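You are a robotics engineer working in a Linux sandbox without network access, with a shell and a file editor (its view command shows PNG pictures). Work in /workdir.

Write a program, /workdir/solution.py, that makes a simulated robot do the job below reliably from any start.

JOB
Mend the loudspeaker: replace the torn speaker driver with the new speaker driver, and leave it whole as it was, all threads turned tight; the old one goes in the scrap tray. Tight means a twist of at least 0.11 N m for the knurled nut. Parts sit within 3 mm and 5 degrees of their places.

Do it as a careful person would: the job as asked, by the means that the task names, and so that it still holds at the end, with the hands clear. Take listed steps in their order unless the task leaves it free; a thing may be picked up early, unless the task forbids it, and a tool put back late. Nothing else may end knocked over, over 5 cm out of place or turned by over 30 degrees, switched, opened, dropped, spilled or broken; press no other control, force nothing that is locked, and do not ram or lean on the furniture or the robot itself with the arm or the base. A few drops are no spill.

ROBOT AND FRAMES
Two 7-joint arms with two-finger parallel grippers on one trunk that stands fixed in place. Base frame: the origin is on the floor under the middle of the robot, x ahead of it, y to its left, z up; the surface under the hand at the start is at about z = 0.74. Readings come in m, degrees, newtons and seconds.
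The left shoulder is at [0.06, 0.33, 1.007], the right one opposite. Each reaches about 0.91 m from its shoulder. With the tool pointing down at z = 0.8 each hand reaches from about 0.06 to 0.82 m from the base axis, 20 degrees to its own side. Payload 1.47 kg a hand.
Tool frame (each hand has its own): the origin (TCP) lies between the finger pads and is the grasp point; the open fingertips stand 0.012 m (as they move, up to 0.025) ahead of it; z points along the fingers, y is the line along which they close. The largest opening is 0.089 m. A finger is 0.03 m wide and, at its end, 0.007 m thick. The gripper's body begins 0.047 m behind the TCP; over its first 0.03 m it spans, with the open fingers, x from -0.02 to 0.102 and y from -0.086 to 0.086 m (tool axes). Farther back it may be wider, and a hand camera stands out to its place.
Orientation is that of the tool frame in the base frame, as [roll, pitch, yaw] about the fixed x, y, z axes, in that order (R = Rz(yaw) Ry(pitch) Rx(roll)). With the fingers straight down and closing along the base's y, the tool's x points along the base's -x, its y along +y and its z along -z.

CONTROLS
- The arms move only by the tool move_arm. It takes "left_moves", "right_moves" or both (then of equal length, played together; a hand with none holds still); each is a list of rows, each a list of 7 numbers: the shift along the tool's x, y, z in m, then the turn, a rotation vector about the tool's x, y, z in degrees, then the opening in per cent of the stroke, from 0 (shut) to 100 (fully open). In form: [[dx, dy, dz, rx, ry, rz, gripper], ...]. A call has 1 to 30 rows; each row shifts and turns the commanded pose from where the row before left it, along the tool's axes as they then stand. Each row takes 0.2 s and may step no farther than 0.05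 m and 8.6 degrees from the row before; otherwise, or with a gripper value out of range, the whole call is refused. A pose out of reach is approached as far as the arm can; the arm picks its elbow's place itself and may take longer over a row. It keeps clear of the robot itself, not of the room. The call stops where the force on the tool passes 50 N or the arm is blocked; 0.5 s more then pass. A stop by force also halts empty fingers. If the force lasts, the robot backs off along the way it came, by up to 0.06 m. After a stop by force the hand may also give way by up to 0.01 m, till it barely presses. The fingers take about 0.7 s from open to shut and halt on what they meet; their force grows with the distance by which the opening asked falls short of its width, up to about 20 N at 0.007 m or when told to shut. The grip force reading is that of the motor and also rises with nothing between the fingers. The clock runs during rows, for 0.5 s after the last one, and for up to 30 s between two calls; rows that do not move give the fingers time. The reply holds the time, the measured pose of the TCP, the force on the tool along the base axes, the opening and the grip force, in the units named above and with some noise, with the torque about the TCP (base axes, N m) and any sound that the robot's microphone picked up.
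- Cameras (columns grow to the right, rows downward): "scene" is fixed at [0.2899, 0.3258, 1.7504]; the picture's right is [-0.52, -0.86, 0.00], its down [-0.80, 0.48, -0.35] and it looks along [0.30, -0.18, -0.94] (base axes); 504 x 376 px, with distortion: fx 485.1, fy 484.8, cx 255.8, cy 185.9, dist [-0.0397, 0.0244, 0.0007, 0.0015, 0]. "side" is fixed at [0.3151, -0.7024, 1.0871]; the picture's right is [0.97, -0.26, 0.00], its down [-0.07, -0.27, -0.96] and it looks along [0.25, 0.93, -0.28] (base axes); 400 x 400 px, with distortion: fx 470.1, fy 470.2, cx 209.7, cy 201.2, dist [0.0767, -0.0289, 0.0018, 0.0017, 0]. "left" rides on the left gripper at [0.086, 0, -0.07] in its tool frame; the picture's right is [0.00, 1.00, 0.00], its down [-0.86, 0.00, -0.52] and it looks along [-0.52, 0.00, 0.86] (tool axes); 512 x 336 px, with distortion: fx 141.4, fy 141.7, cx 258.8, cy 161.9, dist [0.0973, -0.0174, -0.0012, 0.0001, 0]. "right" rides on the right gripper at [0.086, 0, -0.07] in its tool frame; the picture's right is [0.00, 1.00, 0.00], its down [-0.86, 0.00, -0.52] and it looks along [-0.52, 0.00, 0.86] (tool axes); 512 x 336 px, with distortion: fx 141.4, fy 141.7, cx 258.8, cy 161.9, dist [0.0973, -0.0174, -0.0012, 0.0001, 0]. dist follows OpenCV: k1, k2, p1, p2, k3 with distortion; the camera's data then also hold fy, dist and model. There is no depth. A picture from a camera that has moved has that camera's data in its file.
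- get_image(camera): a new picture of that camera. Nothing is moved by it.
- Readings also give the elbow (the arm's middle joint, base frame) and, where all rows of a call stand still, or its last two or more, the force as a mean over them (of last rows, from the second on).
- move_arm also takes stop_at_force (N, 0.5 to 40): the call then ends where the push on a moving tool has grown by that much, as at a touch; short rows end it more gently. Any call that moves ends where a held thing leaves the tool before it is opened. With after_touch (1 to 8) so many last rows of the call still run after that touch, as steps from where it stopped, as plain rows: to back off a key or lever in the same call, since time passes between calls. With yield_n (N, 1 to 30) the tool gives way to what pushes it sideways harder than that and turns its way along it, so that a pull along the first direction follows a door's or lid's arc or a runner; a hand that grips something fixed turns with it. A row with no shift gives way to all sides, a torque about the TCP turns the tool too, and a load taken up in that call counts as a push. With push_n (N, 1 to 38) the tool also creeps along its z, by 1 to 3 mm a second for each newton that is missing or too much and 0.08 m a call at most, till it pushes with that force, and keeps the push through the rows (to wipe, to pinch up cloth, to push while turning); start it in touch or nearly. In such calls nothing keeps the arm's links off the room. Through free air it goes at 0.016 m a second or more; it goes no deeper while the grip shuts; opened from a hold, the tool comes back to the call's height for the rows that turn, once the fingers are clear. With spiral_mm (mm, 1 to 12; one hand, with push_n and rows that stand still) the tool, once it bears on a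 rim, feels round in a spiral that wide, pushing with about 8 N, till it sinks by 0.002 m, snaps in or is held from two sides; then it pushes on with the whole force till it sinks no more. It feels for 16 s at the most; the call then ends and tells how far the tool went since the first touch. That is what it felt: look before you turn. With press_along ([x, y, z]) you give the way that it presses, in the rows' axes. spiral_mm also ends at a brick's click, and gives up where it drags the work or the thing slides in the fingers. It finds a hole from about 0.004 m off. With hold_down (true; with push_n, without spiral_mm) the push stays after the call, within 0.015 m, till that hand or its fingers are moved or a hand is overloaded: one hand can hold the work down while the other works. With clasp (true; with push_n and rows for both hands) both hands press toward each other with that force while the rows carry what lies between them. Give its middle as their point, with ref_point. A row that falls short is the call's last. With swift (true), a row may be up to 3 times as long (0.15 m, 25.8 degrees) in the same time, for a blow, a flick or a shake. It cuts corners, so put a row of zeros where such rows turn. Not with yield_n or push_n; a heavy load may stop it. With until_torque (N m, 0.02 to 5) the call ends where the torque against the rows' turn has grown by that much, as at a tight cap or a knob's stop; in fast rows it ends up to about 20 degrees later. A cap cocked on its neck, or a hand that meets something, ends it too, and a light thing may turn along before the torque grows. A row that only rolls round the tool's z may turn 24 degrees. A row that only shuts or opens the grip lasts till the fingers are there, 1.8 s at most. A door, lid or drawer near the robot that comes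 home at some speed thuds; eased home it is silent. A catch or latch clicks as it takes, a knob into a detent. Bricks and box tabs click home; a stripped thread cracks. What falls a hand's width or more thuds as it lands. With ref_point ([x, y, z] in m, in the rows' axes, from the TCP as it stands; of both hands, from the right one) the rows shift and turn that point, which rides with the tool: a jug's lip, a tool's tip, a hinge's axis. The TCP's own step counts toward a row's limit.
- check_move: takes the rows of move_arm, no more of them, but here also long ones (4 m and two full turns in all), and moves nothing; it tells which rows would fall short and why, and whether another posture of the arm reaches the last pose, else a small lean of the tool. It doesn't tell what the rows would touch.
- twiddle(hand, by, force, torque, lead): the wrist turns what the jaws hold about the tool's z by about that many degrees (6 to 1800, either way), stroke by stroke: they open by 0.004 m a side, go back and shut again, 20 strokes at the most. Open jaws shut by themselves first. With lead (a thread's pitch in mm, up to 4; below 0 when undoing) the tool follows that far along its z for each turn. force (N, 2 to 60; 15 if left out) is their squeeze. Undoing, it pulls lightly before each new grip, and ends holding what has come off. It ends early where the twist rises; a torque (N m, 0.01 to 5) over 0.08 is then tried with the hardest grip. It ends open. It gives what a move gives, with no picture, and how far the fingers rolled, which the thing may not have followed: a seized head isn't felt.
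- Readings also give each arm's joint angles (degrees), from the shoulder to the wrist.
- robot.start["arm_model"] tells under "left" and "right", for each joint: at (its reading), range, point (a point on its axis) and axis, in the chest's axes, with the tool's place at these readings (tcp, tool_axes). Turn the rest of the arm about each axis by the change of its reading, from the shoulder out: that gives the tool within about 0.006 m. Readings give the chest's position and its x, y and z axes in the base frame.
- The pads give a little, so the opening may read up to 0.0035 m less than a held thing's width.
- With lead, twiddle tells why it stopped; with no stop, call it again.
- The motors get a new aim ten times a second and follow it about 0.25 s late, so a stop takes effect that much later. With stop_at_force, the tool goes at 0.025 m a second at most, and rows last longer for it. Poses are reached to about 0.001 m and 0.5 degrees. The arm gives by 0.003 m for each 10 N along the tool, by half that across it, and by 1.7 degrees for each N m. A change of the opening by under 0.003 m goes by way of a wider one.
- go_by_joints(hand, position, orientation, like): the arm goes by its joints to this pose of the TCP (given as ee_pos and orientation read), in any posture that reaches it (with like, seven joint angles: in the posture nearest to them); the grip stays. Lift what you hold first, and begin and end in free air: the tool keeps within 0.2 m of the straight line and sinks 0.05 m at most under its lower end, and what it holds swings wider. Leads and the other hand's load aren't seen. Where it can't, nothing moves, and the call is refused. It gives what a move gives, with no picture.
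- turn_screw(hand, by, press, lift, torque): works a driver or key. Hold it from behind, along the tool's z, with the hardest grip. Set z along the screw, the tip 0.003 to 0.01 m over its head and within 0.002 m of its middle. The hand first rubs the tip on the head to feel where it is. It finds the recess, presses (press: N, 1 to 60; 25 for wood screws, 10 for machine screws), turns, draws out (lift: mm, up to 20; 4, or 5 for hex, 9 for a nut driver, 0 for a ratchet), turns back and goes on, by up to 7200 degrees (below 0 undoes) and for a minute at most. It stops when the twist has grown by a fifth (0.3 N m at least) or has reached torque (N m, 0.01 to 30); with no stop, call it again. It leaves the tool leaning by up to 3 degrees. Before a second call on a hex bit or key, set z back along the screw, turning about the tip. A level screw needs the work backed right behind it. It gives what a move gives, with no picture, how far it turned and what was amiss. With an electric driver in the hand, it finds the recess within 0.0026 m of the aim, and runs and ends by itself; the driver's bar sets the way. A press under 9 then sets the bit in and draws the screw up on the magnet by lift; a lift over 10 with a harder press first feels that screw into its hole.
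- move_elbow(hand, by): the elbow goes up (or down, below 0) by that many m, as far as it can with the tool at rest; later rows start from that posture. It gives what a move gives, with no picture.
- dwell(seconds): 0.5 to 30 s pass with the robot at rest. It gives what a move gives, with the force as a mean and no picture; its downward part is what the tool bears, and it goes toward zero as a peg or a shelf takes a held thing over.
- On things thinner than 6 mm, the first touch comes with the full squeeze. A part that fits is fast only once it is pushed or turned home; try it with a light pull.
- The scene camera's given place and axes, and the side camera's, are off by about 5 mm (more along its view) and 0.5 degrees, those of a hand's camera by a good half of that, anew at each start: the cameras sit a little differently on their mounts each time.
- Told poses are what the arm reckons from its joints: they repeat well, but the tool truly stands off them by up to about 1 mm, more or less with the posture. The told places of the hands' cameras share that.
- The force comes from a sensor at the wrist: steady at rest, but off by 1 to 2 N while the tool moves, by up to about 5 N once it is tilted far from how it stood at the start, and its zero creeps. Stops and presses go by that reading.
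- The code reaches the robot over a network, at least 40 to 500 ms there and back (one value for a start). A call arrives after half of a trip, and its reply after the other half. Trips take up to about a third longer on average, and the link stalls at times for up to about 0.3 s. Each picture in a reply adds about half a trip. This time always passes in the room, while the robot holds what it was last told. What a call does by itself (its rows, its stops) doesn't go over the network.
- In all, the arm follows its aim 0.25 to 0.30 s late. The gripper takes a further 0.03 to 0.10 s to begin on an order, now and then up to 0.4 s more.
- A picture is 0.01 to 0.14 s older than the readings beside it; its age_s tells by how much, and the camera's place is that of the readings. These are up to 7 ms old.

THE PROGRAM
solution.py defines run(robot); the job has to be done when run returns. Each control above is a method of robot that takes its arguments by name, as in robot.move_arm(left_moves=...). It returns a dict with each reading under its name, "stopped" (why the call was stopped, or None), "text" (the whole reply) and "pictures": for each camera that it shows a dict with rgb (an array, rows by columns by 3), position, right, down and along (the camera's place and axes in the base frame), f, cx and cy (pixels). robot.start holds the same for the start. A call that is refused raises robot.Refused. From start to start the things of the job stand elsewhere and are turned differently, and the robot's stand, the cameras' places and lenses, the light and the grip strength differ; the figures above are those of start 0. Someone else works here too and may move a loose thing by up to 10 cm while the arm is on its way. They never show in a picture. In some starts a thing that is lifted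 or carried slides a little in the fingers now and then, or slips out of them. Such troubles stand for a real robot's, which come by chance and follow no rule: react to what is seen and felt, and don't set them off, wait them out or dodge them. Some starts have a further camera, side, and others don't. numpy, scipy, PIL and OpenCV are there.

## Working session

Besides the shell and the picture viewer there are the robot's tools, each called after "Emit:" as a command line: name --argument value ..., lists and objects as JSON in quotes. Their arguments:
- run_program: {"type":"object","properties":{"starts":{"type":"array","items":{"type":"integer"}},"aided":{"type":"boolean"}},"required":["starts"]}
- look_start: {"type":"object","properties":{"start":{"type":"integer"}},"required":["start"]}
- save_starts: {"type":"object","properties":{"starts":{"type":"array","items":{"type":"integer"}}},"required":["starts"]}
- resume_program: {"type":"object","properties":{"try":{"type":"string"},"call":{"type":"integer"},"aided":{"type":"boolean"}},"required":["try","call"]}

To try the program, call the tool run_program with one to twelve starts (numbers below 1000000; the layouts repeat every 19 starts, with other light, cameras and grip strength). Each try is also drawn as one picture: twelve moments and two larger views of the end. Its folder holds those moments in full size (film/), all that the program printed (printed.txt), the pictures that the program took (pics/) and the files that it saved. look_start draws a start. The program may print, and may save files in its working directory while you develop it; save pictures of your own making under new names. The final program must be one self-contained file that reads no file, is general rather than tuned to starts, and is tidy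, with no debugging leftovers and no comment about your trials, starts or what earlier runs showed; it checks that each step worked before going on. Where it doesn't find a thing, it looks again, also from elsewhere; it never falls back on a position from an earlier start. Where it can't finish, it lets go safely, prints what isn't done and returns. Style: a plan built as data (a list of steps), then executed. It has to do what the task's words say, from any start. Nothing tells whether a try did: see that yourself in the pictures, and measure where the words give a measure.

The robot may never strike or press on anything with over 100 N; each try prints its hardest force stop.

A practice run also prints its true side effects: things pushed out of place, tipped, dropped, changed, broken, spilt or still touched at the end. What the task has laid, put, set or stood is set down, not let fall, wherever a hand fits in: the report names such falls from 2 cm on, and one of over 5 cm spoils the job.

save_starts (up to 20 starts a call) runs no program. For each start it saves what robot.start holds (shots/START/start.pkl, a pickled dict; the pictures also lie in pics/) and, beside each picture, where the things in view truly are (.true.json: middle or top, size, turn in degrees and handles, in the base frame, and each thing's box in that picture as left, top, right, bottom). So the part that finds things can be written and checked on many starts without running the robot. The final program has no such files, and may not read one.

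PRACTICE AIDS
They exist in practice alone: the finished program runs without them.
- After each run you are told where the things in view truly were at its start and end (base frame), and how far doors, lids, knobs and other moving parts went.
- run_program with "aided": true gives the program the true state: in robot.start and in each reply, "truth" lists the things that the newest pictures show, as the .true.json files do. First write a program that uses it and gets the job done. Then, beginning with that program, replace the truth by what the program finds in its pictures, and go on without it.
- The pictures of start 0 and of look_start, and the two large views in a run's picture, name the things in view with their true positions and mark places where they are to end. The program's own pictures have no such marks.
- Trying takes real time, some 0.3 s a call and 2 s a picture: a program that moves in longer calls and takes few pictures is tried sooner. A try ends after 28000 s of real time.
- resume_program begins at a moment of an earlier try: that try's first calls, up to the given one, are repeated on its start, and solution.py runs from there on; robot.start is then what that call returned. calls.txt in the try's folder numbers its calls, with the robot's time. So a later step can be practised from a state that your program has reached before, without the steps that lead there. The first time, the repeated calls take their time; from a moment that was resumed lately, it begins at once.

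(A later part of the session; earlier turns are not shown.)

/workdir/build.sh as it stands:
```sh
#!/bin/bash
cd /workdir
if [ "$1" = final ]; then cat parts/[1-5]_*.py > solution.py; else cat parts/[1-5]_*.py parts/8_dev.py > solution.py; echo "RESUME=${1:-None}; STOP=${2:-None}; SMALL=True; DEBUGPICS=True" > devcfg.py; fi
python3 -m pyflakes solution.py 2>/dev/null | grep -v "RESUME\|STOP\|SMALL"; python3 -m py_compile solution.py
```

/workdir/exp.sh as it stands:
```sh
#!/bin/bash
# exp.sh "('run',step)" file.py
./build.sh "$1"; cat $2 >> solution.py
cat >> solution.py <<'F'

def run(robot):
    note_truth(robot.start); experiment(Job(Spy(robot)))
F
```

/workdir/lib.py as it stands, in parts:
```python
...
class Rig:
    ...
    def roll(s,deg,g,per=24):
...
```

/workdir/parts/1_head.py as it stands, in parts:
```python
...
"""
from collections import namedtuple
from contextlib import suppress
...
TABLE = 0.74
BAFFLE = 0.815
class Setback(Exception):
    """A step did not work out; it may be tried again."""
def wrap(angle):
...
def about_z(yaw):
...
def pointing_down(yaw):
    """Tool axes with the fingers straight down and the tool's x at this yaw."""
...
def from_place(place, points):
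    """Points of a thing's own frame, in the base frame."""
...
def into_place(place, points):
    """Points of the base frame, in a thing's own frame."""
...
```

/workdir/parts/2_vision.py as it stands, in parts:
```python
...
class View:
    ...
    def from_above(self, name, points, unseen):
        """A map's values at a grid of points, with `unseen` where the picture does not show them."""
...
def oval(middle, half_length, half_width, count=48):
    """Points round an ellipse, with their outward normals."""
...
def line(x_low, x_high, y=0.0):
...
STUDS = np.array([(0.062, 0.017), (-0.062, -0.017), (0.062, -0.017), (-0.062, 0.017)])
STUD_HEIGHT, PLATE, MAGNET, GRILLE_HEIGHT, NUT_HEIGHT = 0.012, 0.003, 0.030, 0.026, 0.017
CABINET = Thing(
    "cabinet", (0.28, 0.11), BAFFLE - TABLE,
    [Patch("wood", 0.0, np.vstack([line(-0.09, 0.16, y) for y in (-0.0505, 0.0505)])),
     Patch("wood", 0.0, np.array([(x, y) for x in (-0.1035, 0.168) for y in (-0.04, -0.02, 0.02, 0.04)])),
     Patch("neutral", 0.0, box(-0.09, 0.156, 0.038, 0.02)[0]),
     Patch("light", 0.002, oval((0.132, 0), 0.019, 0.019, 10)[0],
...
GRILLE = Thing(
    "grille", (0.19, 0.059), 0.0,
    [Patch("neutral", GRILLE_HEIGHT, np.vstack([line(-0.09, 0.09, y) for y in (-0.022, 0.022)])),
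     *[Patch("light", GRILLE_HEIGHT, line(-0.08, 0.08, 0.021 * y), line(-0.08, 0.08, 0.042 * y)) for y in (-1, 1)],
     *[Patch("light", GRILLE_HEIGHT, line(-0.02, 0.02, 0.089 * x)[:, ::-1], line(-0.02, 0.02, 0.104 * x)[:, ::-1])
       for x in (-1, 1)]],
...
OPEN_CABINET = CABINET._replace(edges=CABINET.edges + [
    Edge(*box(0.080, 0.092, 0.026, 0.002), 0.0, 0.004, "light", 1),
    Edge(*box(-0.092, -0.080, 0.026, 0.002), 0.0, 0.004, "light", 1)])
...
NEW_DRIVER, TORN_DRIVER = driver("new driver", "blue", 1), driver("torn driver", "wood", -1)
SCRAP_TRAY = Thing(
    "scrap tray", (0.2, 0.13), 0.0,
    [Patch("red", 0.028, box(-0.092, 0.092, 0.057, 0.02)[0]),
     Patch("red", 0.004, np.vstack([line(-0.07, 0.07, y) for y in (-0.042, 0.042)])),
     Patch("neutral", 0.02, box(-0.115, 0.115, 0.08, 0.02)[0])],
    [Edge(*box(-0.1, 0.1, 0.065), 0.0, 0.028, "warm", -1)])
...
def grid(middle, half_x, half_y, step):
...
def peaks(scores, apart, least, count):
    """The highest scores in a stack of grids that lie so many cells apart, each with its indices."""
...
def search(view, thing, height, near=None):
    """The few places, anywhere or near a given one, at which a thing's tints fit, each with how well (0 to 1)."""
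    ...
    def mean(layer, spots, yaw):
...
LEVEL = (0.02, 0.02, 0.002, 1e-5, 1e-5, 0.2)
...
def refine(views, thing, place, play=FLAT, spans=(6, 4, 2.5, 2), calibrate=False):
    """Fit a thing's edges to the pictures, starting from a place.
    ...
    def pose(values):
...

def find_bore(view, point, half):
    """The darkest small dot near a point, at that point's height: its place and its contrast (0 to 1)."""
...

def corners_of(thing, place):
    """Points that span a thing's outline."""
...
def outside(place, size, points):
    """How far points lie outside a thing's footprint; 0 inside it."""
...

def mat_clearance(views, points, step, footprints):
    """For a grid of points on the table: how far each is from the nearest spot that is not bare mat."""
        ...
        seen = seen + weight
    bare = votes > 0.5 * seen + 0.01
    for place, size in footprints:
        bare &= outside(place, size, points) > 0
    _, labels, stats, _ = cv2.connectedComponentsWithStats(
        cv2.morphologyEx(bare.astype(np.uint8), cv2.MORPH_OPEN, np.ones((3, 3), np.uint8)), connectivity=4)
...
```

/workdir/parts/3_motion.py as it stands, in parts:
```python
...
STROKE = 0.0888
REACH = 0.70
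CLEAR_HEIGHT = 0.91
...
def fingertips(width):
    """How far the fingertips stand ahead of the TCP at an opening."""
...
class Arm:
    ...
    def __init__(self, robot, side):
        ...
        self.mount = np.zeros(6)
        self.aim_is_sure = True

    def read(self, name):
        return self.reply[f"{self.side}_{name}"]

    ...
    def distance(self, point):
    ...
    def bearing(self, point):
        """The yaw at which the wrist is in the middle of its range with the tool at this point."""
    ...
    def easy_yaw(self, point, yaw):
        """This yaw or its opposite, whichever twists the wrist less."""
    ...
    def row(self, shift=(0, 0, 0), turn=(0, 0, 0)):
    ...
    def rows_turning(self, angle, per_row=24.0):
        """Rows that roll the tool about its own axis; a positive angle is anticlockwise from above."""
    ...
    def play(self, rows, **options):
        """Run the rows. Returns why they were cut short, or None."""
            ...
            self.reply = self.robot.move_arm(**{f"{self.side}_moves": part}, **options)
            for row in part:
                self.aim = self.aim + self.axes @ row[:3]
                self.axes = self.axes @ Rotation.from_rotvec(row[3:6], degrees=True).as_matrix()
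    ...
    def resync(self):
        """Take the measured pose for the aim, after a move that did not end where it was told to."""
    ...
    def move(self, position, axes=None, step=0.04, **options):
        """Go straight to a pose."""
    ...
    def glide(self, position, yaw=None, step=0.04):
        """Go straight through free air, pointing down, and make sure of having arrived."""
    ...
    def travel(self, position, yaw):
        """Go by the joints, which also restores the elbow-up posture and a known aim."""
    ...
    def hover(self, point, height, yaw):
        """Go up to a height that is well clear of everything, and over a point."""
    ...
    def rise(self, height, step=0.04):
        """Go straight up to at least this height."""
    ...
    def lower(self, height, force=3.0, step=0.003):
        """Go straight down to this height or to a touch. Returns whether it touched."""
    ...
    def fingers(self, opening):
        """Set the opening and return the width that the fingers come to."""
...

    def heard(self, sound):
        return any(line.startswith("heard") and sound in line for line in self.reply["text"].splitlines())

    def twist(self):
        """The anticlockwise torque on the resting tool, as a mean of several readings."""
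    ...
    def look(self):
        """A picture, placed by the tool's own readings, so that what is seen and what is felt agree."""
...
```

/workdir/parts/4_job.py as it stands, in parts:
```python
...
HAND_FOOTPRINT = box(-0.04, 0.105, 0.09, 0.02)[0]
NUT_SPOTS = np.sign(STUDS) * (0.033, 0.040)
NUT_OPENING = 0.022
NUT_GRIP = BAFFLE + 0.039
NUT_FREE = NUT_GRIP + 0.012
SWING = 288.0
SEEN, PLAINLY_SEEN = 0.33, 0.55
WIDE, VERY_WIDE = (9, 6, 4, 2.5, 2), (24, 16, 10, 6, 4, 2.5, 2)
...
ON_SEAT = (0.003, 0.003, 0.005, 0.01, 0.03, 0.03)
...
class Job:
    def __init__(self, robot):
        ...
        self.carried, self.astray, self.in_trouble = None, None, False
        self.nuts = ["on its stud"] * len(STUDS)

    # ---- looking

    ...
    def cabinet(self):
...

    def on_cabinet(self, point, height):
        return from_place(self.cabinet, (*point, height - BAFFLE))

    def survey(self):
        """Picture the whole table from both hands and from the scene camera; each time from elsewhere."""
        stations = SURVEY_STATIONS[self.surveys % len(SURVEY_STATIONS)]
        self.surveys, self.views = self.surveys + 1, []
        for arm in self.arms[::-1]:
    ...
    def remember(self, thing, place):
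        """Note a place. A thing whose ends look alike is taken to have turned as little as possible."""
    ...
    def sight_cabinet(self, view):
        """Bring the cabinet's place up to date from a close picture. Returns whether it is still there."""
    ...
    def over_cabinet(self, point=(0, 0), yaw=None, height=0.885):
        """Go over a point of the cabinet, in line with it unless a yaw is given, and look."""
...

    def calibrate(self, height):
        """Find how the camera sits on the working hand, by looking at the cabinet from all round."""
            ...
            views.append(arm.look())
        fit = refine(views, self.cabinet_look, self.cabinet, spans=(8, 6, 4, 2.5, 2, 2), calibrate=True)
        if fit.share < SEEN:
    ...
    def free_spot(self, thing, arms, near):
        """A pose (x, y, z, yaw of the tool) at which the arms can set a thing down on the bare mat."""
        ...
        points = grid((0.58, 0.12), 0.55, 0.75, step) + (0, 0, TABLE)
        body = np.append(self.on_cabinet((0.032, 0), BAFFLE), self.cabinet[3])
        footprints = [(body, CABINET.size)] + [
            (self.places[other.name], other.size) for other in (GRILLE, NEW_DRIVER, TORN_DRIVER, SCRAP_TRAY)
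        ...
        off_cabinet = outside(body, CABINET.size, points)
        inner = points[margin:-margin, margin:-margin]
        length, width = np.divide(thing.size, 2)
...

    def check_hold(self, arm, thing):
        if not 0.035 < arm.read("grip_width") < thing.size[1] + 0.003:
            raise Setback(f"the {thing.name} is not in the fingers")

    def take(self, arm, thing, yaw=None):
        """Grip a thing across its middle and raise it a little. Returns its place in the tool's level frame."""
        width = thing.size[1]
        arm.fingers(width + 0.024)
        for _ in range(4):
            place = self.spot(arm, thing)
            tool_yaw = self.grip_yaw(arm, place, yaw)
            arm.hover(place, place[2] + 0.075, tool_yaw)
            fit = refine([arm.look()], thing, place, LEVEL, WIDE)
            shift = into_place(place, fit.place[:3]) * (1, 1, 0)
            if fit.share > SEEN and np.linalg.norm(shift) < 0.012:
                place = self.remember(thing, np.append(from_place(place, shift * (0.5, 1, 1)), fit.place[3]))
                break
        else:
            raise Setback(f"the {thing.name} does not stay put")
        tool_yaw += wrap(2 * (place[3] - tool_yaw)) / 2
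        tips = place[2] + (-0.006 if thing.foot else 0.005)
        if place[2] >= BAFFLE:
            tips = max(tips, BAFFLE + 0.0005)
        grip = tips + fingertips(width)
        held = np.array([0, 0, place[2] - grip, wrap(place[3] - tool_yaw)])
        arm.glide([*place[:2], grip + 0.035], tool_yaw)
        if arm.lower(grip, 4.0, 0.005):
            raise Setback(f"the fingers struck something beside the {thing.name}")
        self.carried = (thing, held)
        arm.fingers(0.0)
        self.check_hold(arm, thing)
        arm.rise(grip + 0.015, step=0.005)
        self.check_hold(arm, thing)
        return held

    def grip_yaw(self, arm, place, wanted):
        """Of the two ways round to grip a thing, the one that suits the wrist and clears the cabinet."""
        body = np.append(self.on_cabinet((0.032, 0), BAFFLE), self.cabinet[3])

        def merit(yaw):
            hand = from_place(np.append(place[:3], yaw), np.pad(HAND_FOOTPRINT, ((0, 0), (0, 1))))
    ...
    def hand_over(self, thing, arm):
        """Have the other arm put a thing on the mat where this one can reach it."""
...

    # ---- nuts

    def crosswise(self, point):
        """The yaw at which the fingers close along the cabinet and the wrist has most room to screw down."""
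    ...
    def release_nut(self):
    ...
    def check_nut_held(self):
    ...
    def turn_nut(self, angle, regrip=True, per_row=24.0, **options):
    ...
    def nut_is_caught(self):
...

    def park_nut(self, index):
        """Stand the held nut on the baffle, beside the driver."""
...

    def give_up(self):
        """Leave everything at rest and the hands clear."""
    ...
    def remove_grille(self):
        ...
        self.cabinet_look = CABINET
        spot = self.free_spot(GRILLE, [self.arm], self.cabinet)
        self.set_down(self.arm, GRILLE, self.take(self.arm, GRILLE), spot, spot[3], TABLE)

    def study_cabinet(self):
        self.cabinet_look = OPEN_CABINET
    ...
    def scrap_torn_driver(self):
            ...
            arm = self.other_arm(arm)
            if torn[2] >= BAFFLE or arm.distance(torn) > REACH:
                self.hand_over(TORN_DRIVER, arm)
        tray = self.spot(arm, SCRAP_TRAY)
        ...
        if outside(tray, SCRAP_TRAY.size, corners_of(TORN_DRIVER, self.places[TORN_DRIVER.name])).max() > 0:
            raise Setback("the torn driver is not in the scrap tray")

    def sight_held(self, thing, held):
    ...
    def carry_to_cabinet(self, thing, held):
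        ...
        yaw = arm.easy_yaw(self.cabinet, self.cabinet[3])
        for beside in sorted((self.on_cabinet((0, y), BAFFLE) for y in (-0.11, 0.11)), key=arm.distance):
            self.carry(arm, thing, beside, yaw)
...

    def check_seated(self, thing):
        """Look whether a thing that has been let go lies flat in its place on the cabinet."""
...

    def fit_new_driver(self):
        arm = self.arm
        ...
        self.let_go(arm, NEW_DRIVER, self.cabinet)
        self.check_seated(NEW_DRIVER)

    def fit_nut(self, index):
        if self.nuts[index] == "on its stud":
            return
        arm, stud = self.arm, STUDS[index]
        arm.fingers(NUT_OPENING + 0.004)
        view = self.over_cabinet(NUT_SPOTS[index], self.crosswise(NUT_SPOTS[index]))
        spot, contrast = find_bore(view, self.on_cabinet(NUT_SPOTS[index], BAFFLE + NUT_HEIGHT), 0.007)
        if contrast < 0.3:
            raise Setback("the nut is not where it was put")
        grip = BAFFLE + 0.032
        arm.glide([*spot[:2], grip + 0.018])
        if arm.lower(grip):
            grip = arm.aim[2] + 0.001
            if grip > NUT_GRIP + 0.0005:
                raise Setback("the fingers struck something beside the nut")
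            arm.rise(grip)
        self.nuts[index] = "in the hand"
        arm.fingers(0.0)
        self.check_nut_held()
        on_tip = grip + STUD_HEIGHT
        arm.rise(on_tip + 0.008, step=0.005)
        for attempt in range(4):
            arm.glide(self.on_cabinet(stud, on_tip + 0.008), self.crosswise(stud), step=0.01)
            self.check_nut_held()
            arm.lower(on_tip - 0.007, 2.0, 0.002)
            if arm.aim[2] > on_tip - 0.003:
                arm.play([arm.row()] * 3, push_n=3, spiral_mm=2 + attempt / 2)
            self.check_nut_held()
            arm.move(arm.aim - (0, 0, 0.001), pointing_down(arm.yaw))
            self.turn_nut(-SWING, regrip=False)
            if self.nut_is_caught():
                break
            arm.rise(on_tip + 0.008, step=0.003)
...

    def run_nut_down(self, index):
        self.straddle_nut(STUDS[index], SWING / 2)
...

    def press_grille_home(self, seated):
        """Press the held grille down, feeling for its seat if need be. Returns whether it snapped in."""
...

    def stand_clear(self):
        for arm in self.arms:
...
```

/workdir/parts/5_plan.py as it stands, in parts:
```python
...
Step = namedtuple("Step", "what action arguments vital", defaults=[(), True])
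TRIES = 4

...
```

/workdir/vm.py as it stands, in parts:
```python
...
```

View /workdir/my/a.png

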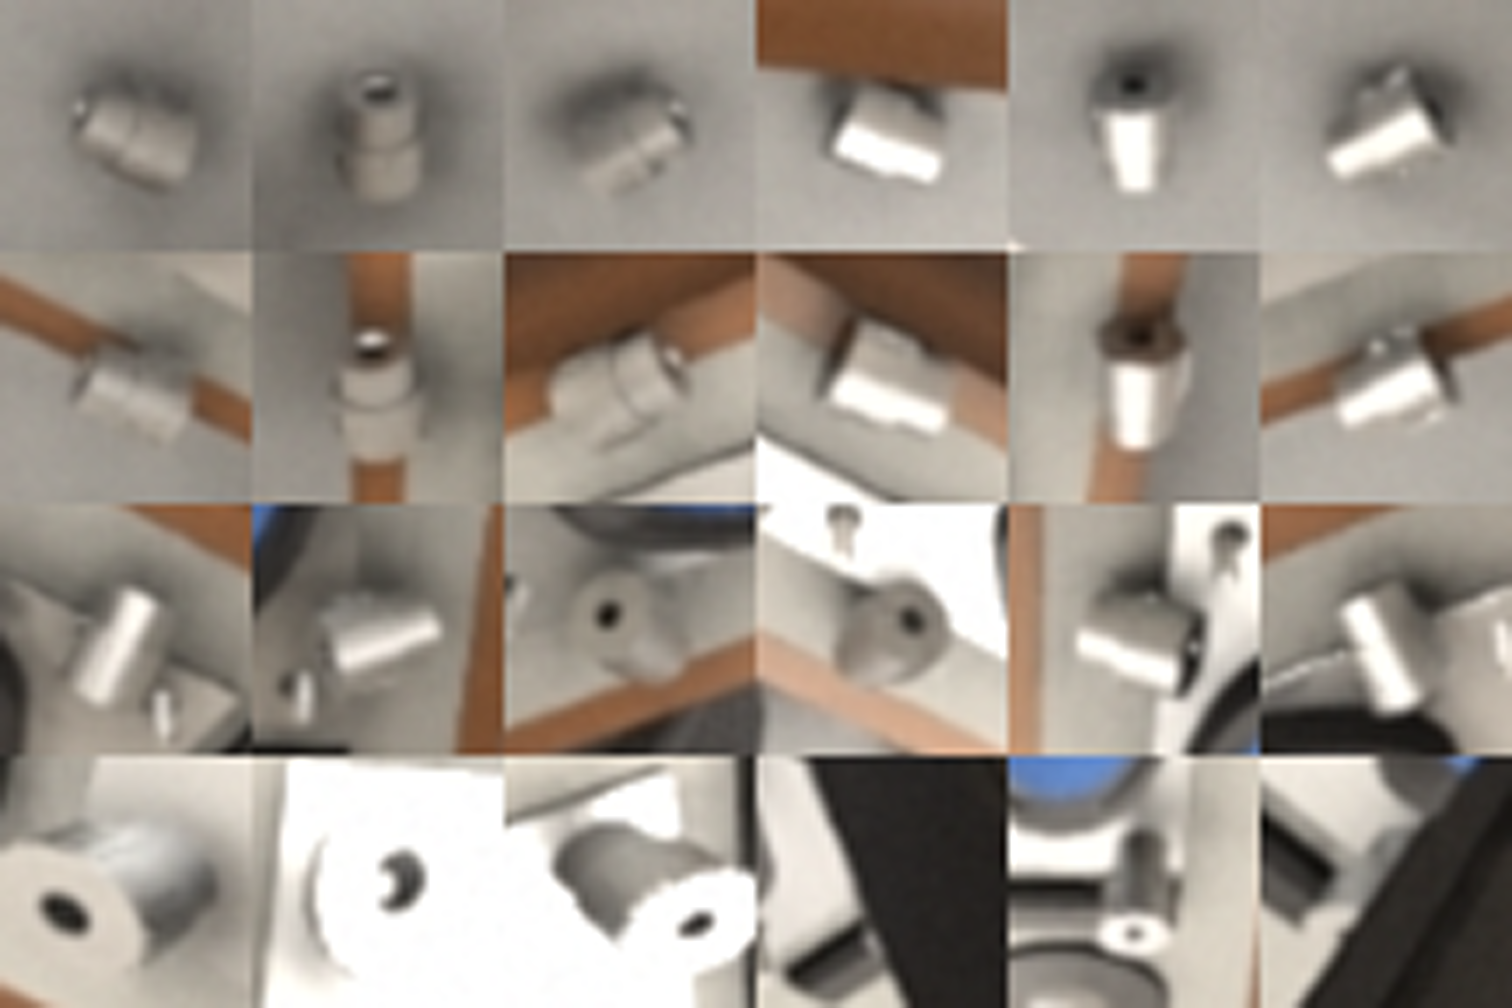

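```bash
cd /workdir; cat > e1.py <<'F'
def experiment(job):
    arm=job.arm; arm.opening=0.0
    arm.play([arm.row()]); arm.resync(); arm.rise(0.868,step=0.003)
    def nut():
        v=arm.look(); t=max(TRUTH['knurled nut'],key=lambda t:t['centre'][2]); return t['centre'],t['tilt'],TRUTH['loudspeaker cabinet'][0]['centre']
    stud=STUDS[1]; yaw=job.crosswise(stud); A=about_z(yaw)
    arm.travel(job.on_cabinet(stud,0.87),yaw)
    for off in [(0,0),(1,0),(-1,0),(0,1),(0,-1),(2,0),(-2,0),(0,2),(0,-2),(3,0),(-3,0),(0,3),(0,-3)]:
        p=job.on_cabinet(stud,0.868)+A@(off[0]/1000,off[1]/1000,0)
        arm.glide(p+(0,0,0.006),yaw); arm.glide(p,yaw)
        rel=lambda:np.round(1000*A.T@(arm.pose()[0]-job.on_cabinet(stud,0.848)),1)
        arm.lower(0.852,2.0,0.002); out=[rel()]
        if arm.aim[2]>0.857:
            arm.play([arm.row()]*3,push_n=2.5); out+=['push',rel(),arm.read('contact_force')]
        if arm.aim[2]>0.857:
            arm.play(arm.rows_turning(24,12)+arm.rows_turning(-24,12),push_n=2.5); out+=['wiggle',rel(),arm.read('contact_force')]
        arm.rise(0.868,step=0.003)
        print(off,*out,nut())
F
./exp.sh "('029_start31',11)" e1.py
```

```text
(no output)
```

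Emit:
resume_program --try "029_start31" --call 398 --aided true

```text
start 31: the program ran to its end; ended at 885 s after 107 calls; force stops 0; side effects: speaker nut is still touched; picture: runs/034_start31/film.png
truly, at the start (base frame, m): loudspeaker cabinet middle [0.57, 0.087, 0.783], turned -100.0 degrees; new speaker driver middle [0.483, 0.42, 0.761], turned -38.0 degrees; speaker grille middle [0.576, 0.118, 0.828], turned -100.0 degrees; speaker scrap top [0.585, -0.19, 0.744], turned -103.0 degrees; scrap tray middle [0.585, -0.19, 0.754], turned -103.0 degrees
truly, at the end (base frame, m): loudspeaker cabinet middle [0.567, 0.089, 0.783], turned -99.0 degrees; new speaker driver middle [0.573, 0.12, 0.806], turned -100.0 degrees; knurled nut middle [0.571, 0.181, 0.843], turned -79.0 degrees; knurled nut middle [0.616, 0.146, 0.823], turned -90.0 degrees; knurled nut middle [0.529, 0.094, 0.823], turned -80.0 degrees; knurled nut middle [0.579, 0.056, 0.826], turned -79.0 degrees; speaker grille middle [0.44, 0.28, 0.753], turned 110.0 degrees; torn speaker driver middle [0.587, -0.19, 0.765], turned 77.0 degrees; speaker scrap top [0.585, -0.19, 0.744], turned -103.0 degrees; spares tray middle [0.675, 0.431, 0.747], turned -92.0 degrees; loudspeaker leaflet middle [0.907, 0.113, 0.873], turned -86.0 degrees; scrap tray middle [0.585, -0.19, 0.754], turned -103.0 degrees; pilot bulb middle [0.65, 0.61, 0.765], turned -90.0 degrees
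(0, 0) [ 0.5  0.3 10.2] push [0.6 0.1 9.9] [-2.0, 0.1, 3.1] wiggle [-0.2 -0.2  8.3] [-0.1, 0.4, 0.1] ([0.571, 0.184, 0.845], 0, [0.57, 0.088, 0.783])
(1, 0) [ 1.5  0.2 10.7] push [ 1.7  0.2 10.2] [-0.9, 0.4, 2.9] wiggle [ 0.7 -0.1  8.9] [-0.2, 0.7, -0.2] ([0.572, 0.184, 0.845], 3, [0.57, 0.088, 0.783])
(-1, 0) [-0.5 -0.4  6.1] ([0.571, 0.185, 0.845], 0, [0.57, 0.088, 0.783])
(0, 1) [ 0.9  1.4 11. ] push [ 1.1  1.3 10.9] [-1.1, 0.8, 3.6] wiggle [ 1.   1.5 11. ] [-0.4, 0.8, 2.9] ([0.572, 0.185, 0.843], 0, [0.57, 0.088, 0.783])
(0, -1) [-0.7 -0.9  6.9] ([0.57, 0.183, 0.847], 0, [0.57, 0.088, 0.783])
(2, 0) [ 1.7  0.1 11. ] push [ 2.   0.  10.9] [-1.2, 0.6, 3.9] wiggle [ 1.4 -0.4 10.9] [-0.3, -0.7, 2.8] ([0.572, 0.183, 0.843], 0, [0.57, 0.088, 0.783])
(-2, 0) [-1.2  0.   8. ] ([0.569, 0.184, 0.846], 0, [0.569, 0.088, 0.783])
(0, 2) [-0.8  1.9 11. ] push [-0.7  1.8 11. ] [-1.3, 0.7, 3.9] wiggle [-0.6  1.9 11. ] [1.0, -0.5, 2.7] ([0.571, 0.186, 0.843], 0, [0.569, 0.088, 0.783])
(0, -2) [ 0.3 -1.7 11.1] push [ 0.4 -1.7 11. ] [-0.7, 0.5, 3.4] wiggle [ 0.3 -2.1 11. ] [0.9, 0.2, 2.0] ([0.571, 0.181, 0.843], 0, [0.569, 0.088, 0.783])
(3, 0) [ 3.7 -0.2 11.1] push [ 3.8 -0.2 11. ] [-0.5, 1.0, 3.3] wiggle [ 3.8 -0.5 11. ] [-0.6, 0.7, 3.2] ([0.575, 0.182, 0.843], 0, [0.569, 0.088, 0.783])
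(-3, 0) [-2.4 -0.4  6.1] ([0.568, 0.184, 0.845], 0, [0.567, 0.089, 0.783])
(0, 3) [ 0.5  2.6 11.2] push [ 0.9  3.  10.7] [0.8, 0.9, 2.1] wiggle [0.9 3.1 7.9] [2.7, 1.6, 0.0] ([0.572, 0.186, 0.844], 0, [0.567, 0.089, 0.783])
(0, -3) [ 0.5 -3.8 10.9] push [ 0.6 -3.5 11. ] [-0.9, 0.6, 3.9] wiggle [-0.  -4.4 10.3] [1.2, -2.0, 2.6] ([0.571, 0.181, 0.843], 0, [0.567, 0.089, 0.783])
```

```bash
cd /workdir; cat > t17.py <<'F'
from vt import *
import re
E=[]
for r in sorted(glob.glob('runs/029_start*')):
    L=open(r+'/log.txt').read().split('\n'); e=[]
    for n,l in enumerate(L):
        if 'find_bore' not in l: continue
        k=int(re.match(r'\d+ PIC (\d+)',L[n-2]).group(1)); v=vs(r,[k])[0]
        p=np.array([float(x) for x in re.search(r'\[(.*?)\]',l).group(1).split()]); c=float(re.search(r'\] ([-\d.]+) off',l).group(1))
        t=min((np.array(t['centre']) for t in v.truth['knurled nut']),key=lambda c:np.linalg.norm(c[:2]-p[:2]))
        if c<0.3: continue
        cab=np.array([float(x) for x in re.search(r'\[(.*?)\]',L[n-1]).group(1).split()]); tc=v.truth['loudspeaker cabinet'][0]['centre']
        A=v.tool[1]; e.append([*(1000*(p-t)@A)[:2],*(1000*(from_place(cab,(0.032,0,0))-tc)@A)[:2]])
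    if e: print(r,np.mean(e,0),np.std(e,0)); E+=e
print(np.mean(E,0),np.std(E,0))
F
python3 t17.py
```

```text
runs/029_start19 [-0.12 -0.03 -0.4   0.18] [0.16 0.24 0.32 0.29]
runs/029_start20 [-0.36  1.1  -0.43  1.87] [0.1  0.22 0.43 0.53]
runs/029_start21 [-0.21 -0.67  0.01 -0.11] [0.11 0.21 0.44 0.69]
runs/029_start22 [-0.03  0.34 -0.11  0.6 ] [0.06 0.21 0.32 0.5 ]
runs/029_start23 [-0.25  0.61 -0.41  0.88] [0.42 0.19 0.21 0.4 ]
runs/029_start25 [-0.44 -0.02 -0.64  0.25] [0.2  0.17 0.3  0.39]
runs/029_start28 [ 0.04 -0.25  0.08  0.66] [0.47 0.22 0.42 0.41]
runs/029_start31 [ 0.58 -0.05  0.26  0.56] [0.06 0.26 0.15 0.42]
runs/029_start32 [-0.36 -0.5  -0.58  0.  ] [0.32 0.24 0.17 0.42]
[-0.17  0.07 -0.28  0.54] [0.36 0.58 0.43 0.74]
```

```bash
cd /workdir; python3 - <<'F'
def edit(p,pairs):
    s=open(p).read()
    for a,b in pairs:
        if isinstance(a,tuple):
            i=s.index(a[0]); j=s.index(a[1],i); s=s[:i]+b+s[j:]
        else:
            assert s.count(a)==1,(s.count(a),a); s=s.replace(a,b)
    open(p,'w').write(s)
open('ed.py','w').write('''def edit(p,pairs):
    p='/workdir/parts/'+p; s=open(p).read()
    for a,b in pairs:
        if isinstance(a,tuple):
            i=s.index(a[0]); j=s.index(a[1],i) if a[1] else len(s); s=s[:i]+b+s[j:]
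        else:
            assert s.count(a)==1,(s.count(a),a); s=s.replace(a,b)
    open(p,'w').write(s)
''')
edit('parts/2_vision.py',[(("def find_bore(","def corners_of("),'''def dark_dots(view, points, step):
    """For a level grid of points: how plainly the picture shows a nut's bore there (0 to 1), or NaN."""
    light = view.from_above("light", points, np.nan)
    size = 2 * int(0.0045 / step) + 1
    unseen = cv2.dilate(np.isnan(light).astype(np.uint8), np.ones((size, size), np.uint8)) > 0
    light = np.nan_to_num(light, nan=1.0).astype(np.float32)
    dot, smooth = (cv2.GaussianBlur(light, (0, 0), blur / step) for blur in (0.0010, 0.0006))
    ring = np.array([np.roll(smooth, tuple(shift), (0, 1))
                     for shift in np.round(oval((0, 0), 0.0045, 0.0045, 12)[0] / step).astype(int)])
    return np.where(unseen, np.nan, 1 - dot / np.sort(ring, axis=0)[1])


def find_bore(view, point, half):
    """The bore of a standing nut whose top is near a point, or None."""
    step = 0.0003
    points = grid(point, half + 0.006, half + 0.006, step) + (0, 0, point[2])
    contrast = np.nan_to_num(dark_dots(view, points, step))
    contrast[np.abs(points - point).max(axis=-1) > half] = 0.0
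    if contrast.max() < 0.3:
        return None
    middle = points[np.unravel_index(contrast.argmax(), contrast.shape)]
    light = view.from_above("light", points, np.nan)
    near = np.linalg.norm(points - middle, axis=-1) < 0.0036
    depth = np.maximum(0.0, (light[near].min() + np.percentile(light[near], 80)) / 2 - light[near]) + 1e-9
    return depth @ points[near] / depth.sum()


def standing_nuts(views, middle, half, heights):
    """The tops of the nuts that stand near a point: dark dots on which most pictures agree."""
    step = 0.0006
    points = grid(middle, half, half, step)
    contrast = np.array([[dark_dots(view, points + (0, 0, height), step) for height in heights] for view in views])
    scores = np.nansum(np.minimum(contrast, 0.6), axis=0) / np.maximum(np.isfinite(contrast).sum(axis=0), 3)
    return [points[i, j] + (0, 0, heights[k]) for (k, i, j), _ in peaks(scores, int(0.012 / step), 0.25, 8)]


''')])
F
cat > t18.py <<'F'
from vt import *
import re
np.set_printoptions(precision=4)
D=[]
for r in sorted(glob.glob('runs/029_start*')):
    L=open(r+'/log.txt').read().split('\n'); e=[]
    for n,l in enumerate(L):
        if 'find_bore' not in l: continue
        k=int(re.match(r'\d+ PIC (\d+)',L[n-2]).group(1)); v=vs(r,[k])[0]
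        p=np.array([float(x) for x in re.search(r'\[(.*?)\]',l).group(1).split()])
        q=find_bore(v,p+(0.002,0.001,0),0.007)
        if q is None: print(r,k,l)
        else: D.append(1000*(q-p)@v.tool[1])
print(np.mean(D,0),np.std(D,0),np.abs(D).max(0))
for run,ks in [('runs/033_start31',range(a,a+6)) for a in (3,15,21,27,39)]+[(f'runs/029_start{s}',None) for s in (19,20,21,22,23,25,28,32)]:
    if ks is None:
        ks=[int(m) for m in re.findall(r'PIC (\d+) left look<calibrate<study',open(run+'/log.txt').read())]
    V=vs(run,ks); c=V[0].d['places']['cabinet']; t=time.time()
    N=standing_nuts(V,c,0.13,np.arange(0.831,0.845,0.002)); T=np.array([n['centre'] for n in V[0].truth['knurled nut']])
    print(run,len(V),round(time.time()-t,1),[np.round(1000*(n-T[np.argmin(np.linalg.norm(T-n,axis=1))])).astype(int).tolist() for n in N])
F
python3 t18.py
```

```text
runs/029_start31 44      find_bore [0.543  0.1668 0.832 ] 0.02 off [6.0513 7.6964]
runs/029_start31 48      find_bore [0.5301 0.1662 0.832 ] 0.03 off [-6.6741  7.2123]
runs/029_start31 52      find_bore [0.5369 0.1519 0.832 ] 0.03 off [ 0.0829 -7.3411]
[0.0038 0.0136 0.    ] [0.0404 0.039  0.0001] [0.0791 0.0789 0.0004]
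runs/033_start31 6 2.5 [[0, -1, 9]]
runs/033_start31 6 2.4 [[0, -1, 9]]
runs/033_start31 6 2.3 [[0, -1, 9]]
runs/033_start31 6 2.3 [[0, -2, 9]]
runs/033_start31 6 2.2 [[0, 0, 9]]
runs/029_start19 4 1.4 [[0, 0, 9], [0, -1, 9], [0, -1, 9], [0, -1, 9]]
runs/029_start20 4 1.5 [[0, -1, 9], [0, -1, 9], [-1, -1, 9], [0, -1, 11]]
runs/029_start21 4 1.4 [[0, 0, 9], [1, 1, 11], [0, 3, 9], [1, 1, 11]]
runs/029_start22 4 1.4 [[1, 1, 9], [0, 0, 9], [0, 0, 9], [-1, 0, 9]]
runs/029_start23 4 1.4 [[0, 0, 9], [-1, 0, 9], [-2, 1, 9], [0, -1, 11]]
runs/029_start25 4 1.7 [[0, 0, 9], [0, -1, 9], [0, -1, 9], [-1, 0, 9]]
runs/029_start28 4 1.9 [[0, 0, 11], [-1, 0, 11], [0, 0, 11], [0, 0, 11]]
runs/029_start32 4 1.6 [[-1, 0, 11], [0, 0, 11], [-1, 0, 11], [0, 0, 11]]
```

```bash
cd /workdir; python3 - <<'F'
from ed import edit
edit('3_motion.py',[
('''        self.aim_is_sure = True

    def read''','''        self.aim_is_sure = True
        self.sounds = []

    def read'''),
('''            for row in part:
                self.aim =''','''            self.sounds += [word for line in self.reply["text"].splitlines() if line.startswith("heard")
                            for word in re.findall("snap|pop", line)]
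            for row in part:
                self.aim ='''),
(("    def heard(self","    def twist("),''),
])
edit('1_head.py',[("from collections import","import re\nfrom collections import")])
edit('4_job.py',[
("NUT_SPOTS = np.sign(STUDS) * (0.033, 0.040)\n","NUT_SPOTS = np.sign(STUDS) * (0.060, 0.040)\nNUDGES = 0.001 * np.array([(0, 0), (-1, 0), (1, 0), (0, 1), (0, -1), (-2, 0), (2, 0), (0, 0)])\n"),
('''        self.nuts = ["on its stud"] * len(STUDS)
''','''        self.nuts = ["on its stud"] * len(STUDS)
        self.taken_spots = []
'''),
('''    def on_cabinet(self, point, height):
        return from_place(self.cabinet, (*point, height - BAFFLE))
''','''    def on_cabinet(self, point, height):
        return from_place(self.cabinet, (*point, height - BAFFLE))

    def off_cabinet(self, points):
        """How far points lie outside the cabinet's footprint."""
        return outside(np.append(self.on_cabinet((0.032, 0), BAFFLE), self.cabinet[3]), CABINET.size, points)
'''),
(("    def calibrate(self, height):","        fit = refine(views, self.cabinet_look"),'''    def look_all_round(self, points, height):
        """Four pictures from four sides, over these points of the cabinet."""
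        arm, views = self.arm, []
        for twist, point in zip((-135, -45, 45, 135), points):
            target = self.on_cabinet(point, height)
            arm.hover(target, height, arm.bearing(target) + twist)
            views.append(arm.look())
        return views

    def calibrate(self, height):
        """Find how the camera sits on the working hand, by looking at the cabinet from all round."""
        arm, views = self.arm, self.look_all_round([(0, 0), (0.05, 0), (-0.05, 0), (0, 0)], height)
'''),
(("        body = np.append(self.on_cabinet((0.032, 0), BAFFLE), self.cabinet[3])\n        footprints","        inner = points"),'''        off_cabinet = self.off_cabinet(points)
        taken = off_cabinet == 0
        for place, size in self.taken_spots + [
                (self.places[other.name], other.size) for other in (GRILLE, NEW_DRIVER, TORN_DRIVER, SCRAP_TRAY)
                if other is not thing and other.name in self.places]:
            taken |= outside(place, size, points) == 0
        room = mat_clearance(self.views, points, step, taken)
'''),
(("    def check_hold(","    # ---- nuts"),'''    def check_hold(self, arm, thing):
        if arm.read("grip_width") < 0.02:
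            raise Setback(f"the {thing.name} is not in the fingers")

    def line_up(self, arm, thing, yaw):
        """Bring the open hand close over a thing. Returns its place and the tool's yaw for the grip."""
        for _ in range(4):
            place, other = self.spot(arm, thing), self.other_arm(arm)
            if arm.distance(place) > max(REACH + 0.01, other.distance(place)):
                self.move_to_mat(thing, other, arm)
                continue
            tool_yaw = self.grip_yaw(arm, place, yaw)
            arm.hover(place, max(place[2] + 0.075, 0.87), tool_yaw)
            if thing is self.astray:
                return place, tool_yaw
            if arm.lower(place[2] + 0.075, 4.0, 0.005):
                raise Setback(f"there is no room for the hand at the {thing.name}")
            fit = refine([arm.look()], thing, place, LEVEL, WIDE)
            shift = into_place(place, fit.place[:3]) * (1, 1, 0)
            if fit.share > SEEN and np.linalg.norm(shift) < 0.012:
                place = self.remember(thing, np.append(from_place(place, shift * (0.5, 1, 1)), fit.place[3]))
                return place, tool_yaw + wrap(2 * (place[3] - tool_yaw)) / 2
        self.astray = thing
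        raise Setback(f"the {thing.name} does not lie as it should")

    def take(self, arm, thing, yaw=None):
        """Grip a thing across its middle and raise it a little. Returns its place in the tool's level frame."""
        width, astray = thing.size[1], thing is self.astray
        arm.fingers(STROKE if astray else width + 0.024)
        place, tool_yaw = self.line_up(arm, thing, yaw)
        tips = place[2] + (-0.006 if thing.foot else 0.005) - 0.003 * astray
        if place[2] >= BAFFLE:
            tips = max(tips, BAFFLE + 0.0005)
        grip = tips + fingertips(width)
        arm.glide([*place[:2], arm.aim[2]], tool_yaw)
        if arm.lower(grip, 4.0, 0.005) and arm.aim[2] > grip + 0.012 * astray:
            raise Setback(f"the fingers struck something beside the {thing.name}")
        held = np.array([0, 0, place[2] - arm.aim[2], wrap(place[3] - tool_yaw)])
        self.carried = (arm, thing, held)
        arm.fingers(0.0)
        self.check_hold(arm, thing)
        arm.rise(arm.aim[2] + 0.015, step=0.005)
        self.check_hold(arm, thing)
        if not astray and not width - 0.007 < arm.read("grip_width") < width + 0.003:
            raise Setback(f"the {thing.name} is askew in the fingers")
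        return held

    def grip_yaw(self, arm, place, wanted):
        """Of the two ways round to grip a thing, the one that suits the wrist and clears the cabinet."""
        def merit(yaw):
            hand = from_place(np.append(place[:3], yaw), np.pad(HAND_FOOTPRINT, ((0, 0), (0, 1))))
            twist = abs(wrap(yaw - arm.bearing(place)))
            clear = place[2] > BAFFLE - 0.01 or self.off_cabinet(hand).min() > 0.005
            return twist < 160, clear, wanted is not None and abs(wrap(yaw - wanted)) < 90, -twist

        return wrap(max((place[3], place[3] + 180), key=merit))

    def carry(self, arm, thing, point, yaw):
        arm.rise(CLEAR_HEIGHT)
        self.check_hold(arm, thing)
        arm.hover(point, CLEAR_HEIGHT, yaw)
        self.check_hold(arm, thing)

    def set_down(self, arm, thing, held, point, yaw, surface):
        """Carry a held thing to a point and lower it till it stands on the surface there."""
        self.carry(arm, thing, point, yaw)
        place = np.array([*point[:2], surface + thing.foot, yaw + held[3]])
        grip = place[2] - held[2]
        arm.glide([*point[:2], grip + 0.05], yaw)
        for force in (2.5, 6.0):
            self.check_hold(arm, thing)
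            touched = arm.lower(grip - 0.012, force, 0.004)
            self.check_hold(arm, thing)
            if touched and arm.aim[2] < grip + 0.014:
                return self.let_go(arm, thing, place)
        self.taken_spots.append((place, thing.size))
        raise Setback(f"the {thing.name} does not come to rest where it should")

    def let_go(self, arm, thing, place):
        arm.fingers(min(STROKE, arm.read("grip_width") + 0.018))
        self.carried = self.astray = None
        self.places[thing.name], self.rests_at[thing.name] = place, place[2]
        arm.rise(arm.aim[2] + 0.05)

    def other_arm(self, arm):
        return self.arms[1 - self.arms.index(arm)]

    def move_to_mat(self, thing, *arms):
        """Have the first of the arms put a thing on the mat, where each of them can reach it."""
        self.put_on_mat(thing, self.take(arms[0], thing), *arms)

    def put_on_mat(self, thing, held, *arms):
        spot = self.free_spot(thing, arms, arms[0].aim)
        self.set_down(arms[0], thing, held, spot, spot[3], TABLE)

'''),
(("    def park_nut(","    def give_up("),'''    def grip_nut(self, index, top):
        """Grip a standing nut by its head. Returns how far its foot is under the TCP."""
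        arm, grip = self.arm, top[2] + 0.015
        arm.glide([*top[:2], grip + 0.018])
        if arm.lower(grip):
            if arm.aim[2] > grip + 0.0065:
                self.nuts[index] = "lost"
                raise Setback("the fingers struck something beside the nut")
            grip = arm.aim[2] + 0.001
            arm.rise(grip)
        self.nuts[index] = "in the hand"
        arm.fingers(0.0)
        self.check_nut_held()
        return grip - top[2] + NUT_HEIGHT

    def park_nut(self, index):
        """Stand the held nut on the baffle, beside its stud."""
        arm = self.arm
        arm.rise(NUT_FREE, step=0.003)
        self.check_nut_held()
        arm.glide(self.on_cabinet(NUT_SPOTS[index], arm.aim[2]), self.crosswise(NUT_SPOTS[index]), step=0.015)
        self.check_nut_held()
        touched = arm.lower(BAFFLE + 0.026, 1.5, 0.002)
        self.check_nut_held()
        if not touched:
            raise Setback("the nut did not come to stand on the baffle")
        self.nuts[index] = "parked"
        self.release_nut()

    # ---- after a setback

    def put_nut_away(self, index):
        """Leave the held nut on its stud if its thread holds; if not, park it."""
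        if self.nut_is_caught():
            self.nuts[index] = "on its stud"
            self.release_nut()
        else:
            self.park_nut(index)

    def empty_hands(self):
        """Put down whatever is held, note what has slipped, open the fingers and draw the hands up."""
        if self.carried:
            arm, thing, held = self.carried
            if arm.read("grip_width") > 0.02:
                self.put_on_mat(thing, held, arm)
            else:
                self.carried, self.astray = None, thing
                self.places[thing.name] = np.array([*arm.aim[:2], BAFFLE, arm.yaw + held[3]])
        if "in the hand" in self.nuts:
            index = self.nuts.index("in the hand")
            if self.arm.opening == 0 and self.arm.read("grip_width") > 0.009:
                self.put_nut_away(index)
            else:
                self.nuts[index] = "lost"
        for arm in self.arms:
            if arm.opening == 0:
                arm.fingers(min(STROKE, arm.read("grip_width") + 0.012))
            arm.rise(CLEAR_HEIGHT)

    def retrieve_nut(self, index):
        """Look all over the cabinet for a nut that is not accounted for, and put it away."""
        arm = self.arm
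        arm.fingers(STROKE)
        known = [self.on_cabinet(NUT_SPOTS[other] if state == "parked" else STUDS[other], BAFFLE)[:2]
                 for other, state in enumerate(self.nuts) if state != "lost"]
        for middle in (STUDS[index] * 0.9, (0, 0), -STUDS[index]):
            views = self.look_all_round([middle] * 4, 0.89)
            tops = standing_nuts(views, self.on_cabinet(middle, BAFFLE), 0.08, BAFFLE + np.arange(0.017, 0.03, 0.001))
            strays = [top for top in tops if all(np.linalg.norm(top[:2] - point) > 0.008 for point in known)]
            if strays:
                top = min(strays, key=lambda top: np.linalg.norm(top - self.on_cabinet(STUDS[index], BAFFLE)))
                arm.fingers(NUT_OPENING + 0.004)
                arm.hover(top, 0.885, self.crosswise(into_place(self.cabinet, top)[:2]))
                self.grip_nut(index, top)
                return self.put_nut_away(index)
        raise Setback("a nut is not to be found")

    def recover(self):
        """Bring everything back to a known place."""
        self.empty_hands()
        if CABINET.name in self.places:
            self.arm.aim_is_sure = False
            self.spot(self.arm, CABINET)
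        if self.astray:
            self.move_to_mat(self.astray, self.arm)
        while "lost" in self.nuts:
            self.retrieve_nut(self.nuts.index("lost"))
        self.in_trouble = False

'''),
(("        spot = self.free_spot(GRILLE","    def study_cabinet"),'''        self.move_to_mat(GRILLE, self.arm)

'''),
('''                self.hand_over(TORN_DRIVER, arm)''','''                self.move_to_mat(TORN_DRIVER, self.arm, arm)'''),
('''            if torn[2] >= BAFFLE or arm.distance(torn) > REACH:''','''            if torn[2] >= BAFFLE:'''),
('''            raise Setback("the torn driver is not in the scrap tray")''','''            self.astray = TORN_DRIVER
            raise Setback("the torn driver is not in the scrap tray")'''),
("for y in (-0.11, 0.11))","for y in (-0.145, 0.145))"),
(("    def check_seated(","    def fit_new_driver"),'''    def check_seated(self, thing, gap):
        """Look whether a thing that has been let go lies flat in its place, within this gap of the baffle."""
        arm = self.arm
        arm.hover(self.cabinet, 0.89, arm.yaw)
        view = arm.look()
        self.sight_cabinet(view)
        fit = refine([view], thing, self.cabinet, play=ON_SEAT, spans=VERY_WIDE)
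        if fit.share < SEEN or np.linalg.norm(fit.place[:3] - self.cabinet[:3]) > gap or fit.tilt > 3:
            self.astray = thing
            raise Setback(f"the {thing.name} does not lie flat in its place")

'''),
("self.check_seated(NEW_DRIVER)","self.check_seated(NEW_DRIVER, 0.003)"),
(("    def fit_nut(","    def run_nut_down("),'''    def fit_nut(self, index):
        """Set a parked nut on its stud, a little to one side after the other, till its thread takes."""
        if self.nuts[index] == "on its stud":
            return
        arm, stud = self.arm, STUDS[index]
        arm.fingers(NUT_OPENING + 0.004)
        view = self.over_cabinet(NUT_SPOTS[index], self.crosswise(NUT_SPOTS[index]))
        top = find_bore(view, self.on_cabinet(NUT_SPOTS[index], BAFFLE + NUT_HEIGHT), 0.007)
        if top is None:
            self.nuts[index] = "lost"
            raise Setback("the nut is not where it was put")
        on_tip = BAFFLE + STUD_HEIGHT + self.grip_nut(index, top)
        off_centre = into_place(arm.place(), top)[0]
        for nudge in NUDGES:
            arm.rise(on_tip + 0.006, step=0.005)
            self.check_nut_held()
            yaw = self.crosswise(stud)
            aside = about_z(yaw) @ (nudge[0] - off_centre, nudge[1], 0)
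            arm.glide(self.on_cabinet(stud, on_tip + 0.006) + aside, yaw, step=0.015)
            self.check_nut_held()
            arm.lower(on_tip - 0.007, 2.0, 0.002)
            self.check_nut_held()
            if arm.aim[2] > on_tip - 0.0042:
                arm.play(arm.rows_turning(24, 12) + arm.rows_turning(-24, 12) + [arm.row()] * 2, push_n=2.5)
            arm.move(arm.aim - (0, 0, 0.001), pointing_down(arm.yaw))
            self.turn_nut(-SWING, regrip=False)
            if self.nut_is_caught():
                self.nuts[index] = "on its stud"
                return self.release_nut()
        raise Setback("the nut does not take the thread")

'''),
(("    def press_grille_home(","    def stand_clear("),'''    def lay_grille(self):
        """Lay the grille in its seat, feeling for that if it rests on the blocks that locate it."""
        arm = self.arm
        turn = arm.easy_yaw(self.cabinet, self.cabinet[3]) - self.cabinet[3]
        held = self.take(arm, GRILLE, self.places[GRILLE.name][3] + turn)
        self.cabinet_look = OPEN_CABINET
        for _ in range(4):
            held, _ = self.sight_held(GRILLE, self.carry_to_cabinet(GRILLE, held))
            self.bring_over_seat(held, BAFFLE + 0.028)
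            seated = BAFFLE - held[2]
            arm.lower(seated + 0.007, 3.0, 0.003)
            self.check_hold(arm, GRILLE)
            if arm.aim[2] < seated + 0.009:
                arm.lower(seated - 0.003, 4.0, 0.002)
                if arm.aim[2] > seated + 0.0025:
                    arm.play([arm.row()] * 3, push_n=6, spiral_mm=3)
                self.check_hold(arm, GRILLE)
                return self.let_go(arm, GRILLE, self.cabinet)
        raise Setback("the grille does not go over the nuts")

    def fit_grille(self):
        """Lay the grille on, then press on its rim till it is heard to snap in."""
        arm = self.arm
        self.cabinet_look = CABINET
        self.lay_grille()
        self.cabinet_look = CABINET
        self.check_seated(GRILLE, 0.005)
        arm.fingers(0.044)
        top = BAFFLE + GRILLE_HEIGHT + fingertips(0.044)
        for along in (0.0, 0.06, -0.06):
            arm.glide(self.on_cabinet((along, 0), top + 0.01))
            arm.lower(top - 0.004, 6.0, 0.002)
            arm.rise(top + 0.01)
            if arm.sounds[-1:] == ["snap"]:
                return self.check_seated(GRILLE, 0.003)
        raise Setback("the grille does not snap in")

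'''),
])
edit('2_vision.py',[("def mat_clearance(views, points, step, footprints):","def mat_clearance(views, points, step, taken):"),
('''    bare = votes > 0.5 * seen + 0.01
    for place, size in footprints:
        bare &= outside(place, size, points) > 0
''','''    bare = (votes > 0.5 * seen + 0.01) & ~taken
''')])
edit('5_plan.py',[("TRIES = 4","TRIES = 6")])
F
sed -i 's/^spy_on(.find_bore.*/spy_on("find_bore",lambda a,k,r:f"{r} off {r is not None and 1000*(r-a[1])[:2]}"); spy_on("standing_nuts",lambda a,k,r:str(r))/' parts/8_dev.py; ./build.sh; grep -n "cabinet_look" parts/4_job.py
```

```text
30:        self.cabinet_look = CLOSED_CABINET
120:        fit = refine([view], self.cabinet_look, self.cabinet, spans=(5, 3, 2, 2))
147:        fit = refine(views, self.cabinet_look, self.cabinet, spans=(8, 6, 4, 2.5, 2, 2), calibrate=True)
468:        self.cabinet_look = CABINET
472:        self.cabinet_look = OPEN_CABINET
623:        self.cabinet_look = OPEN_CABINET
641:        self.cabinet_look = CABINET
643:        self.cabinet_look = CABINET
```

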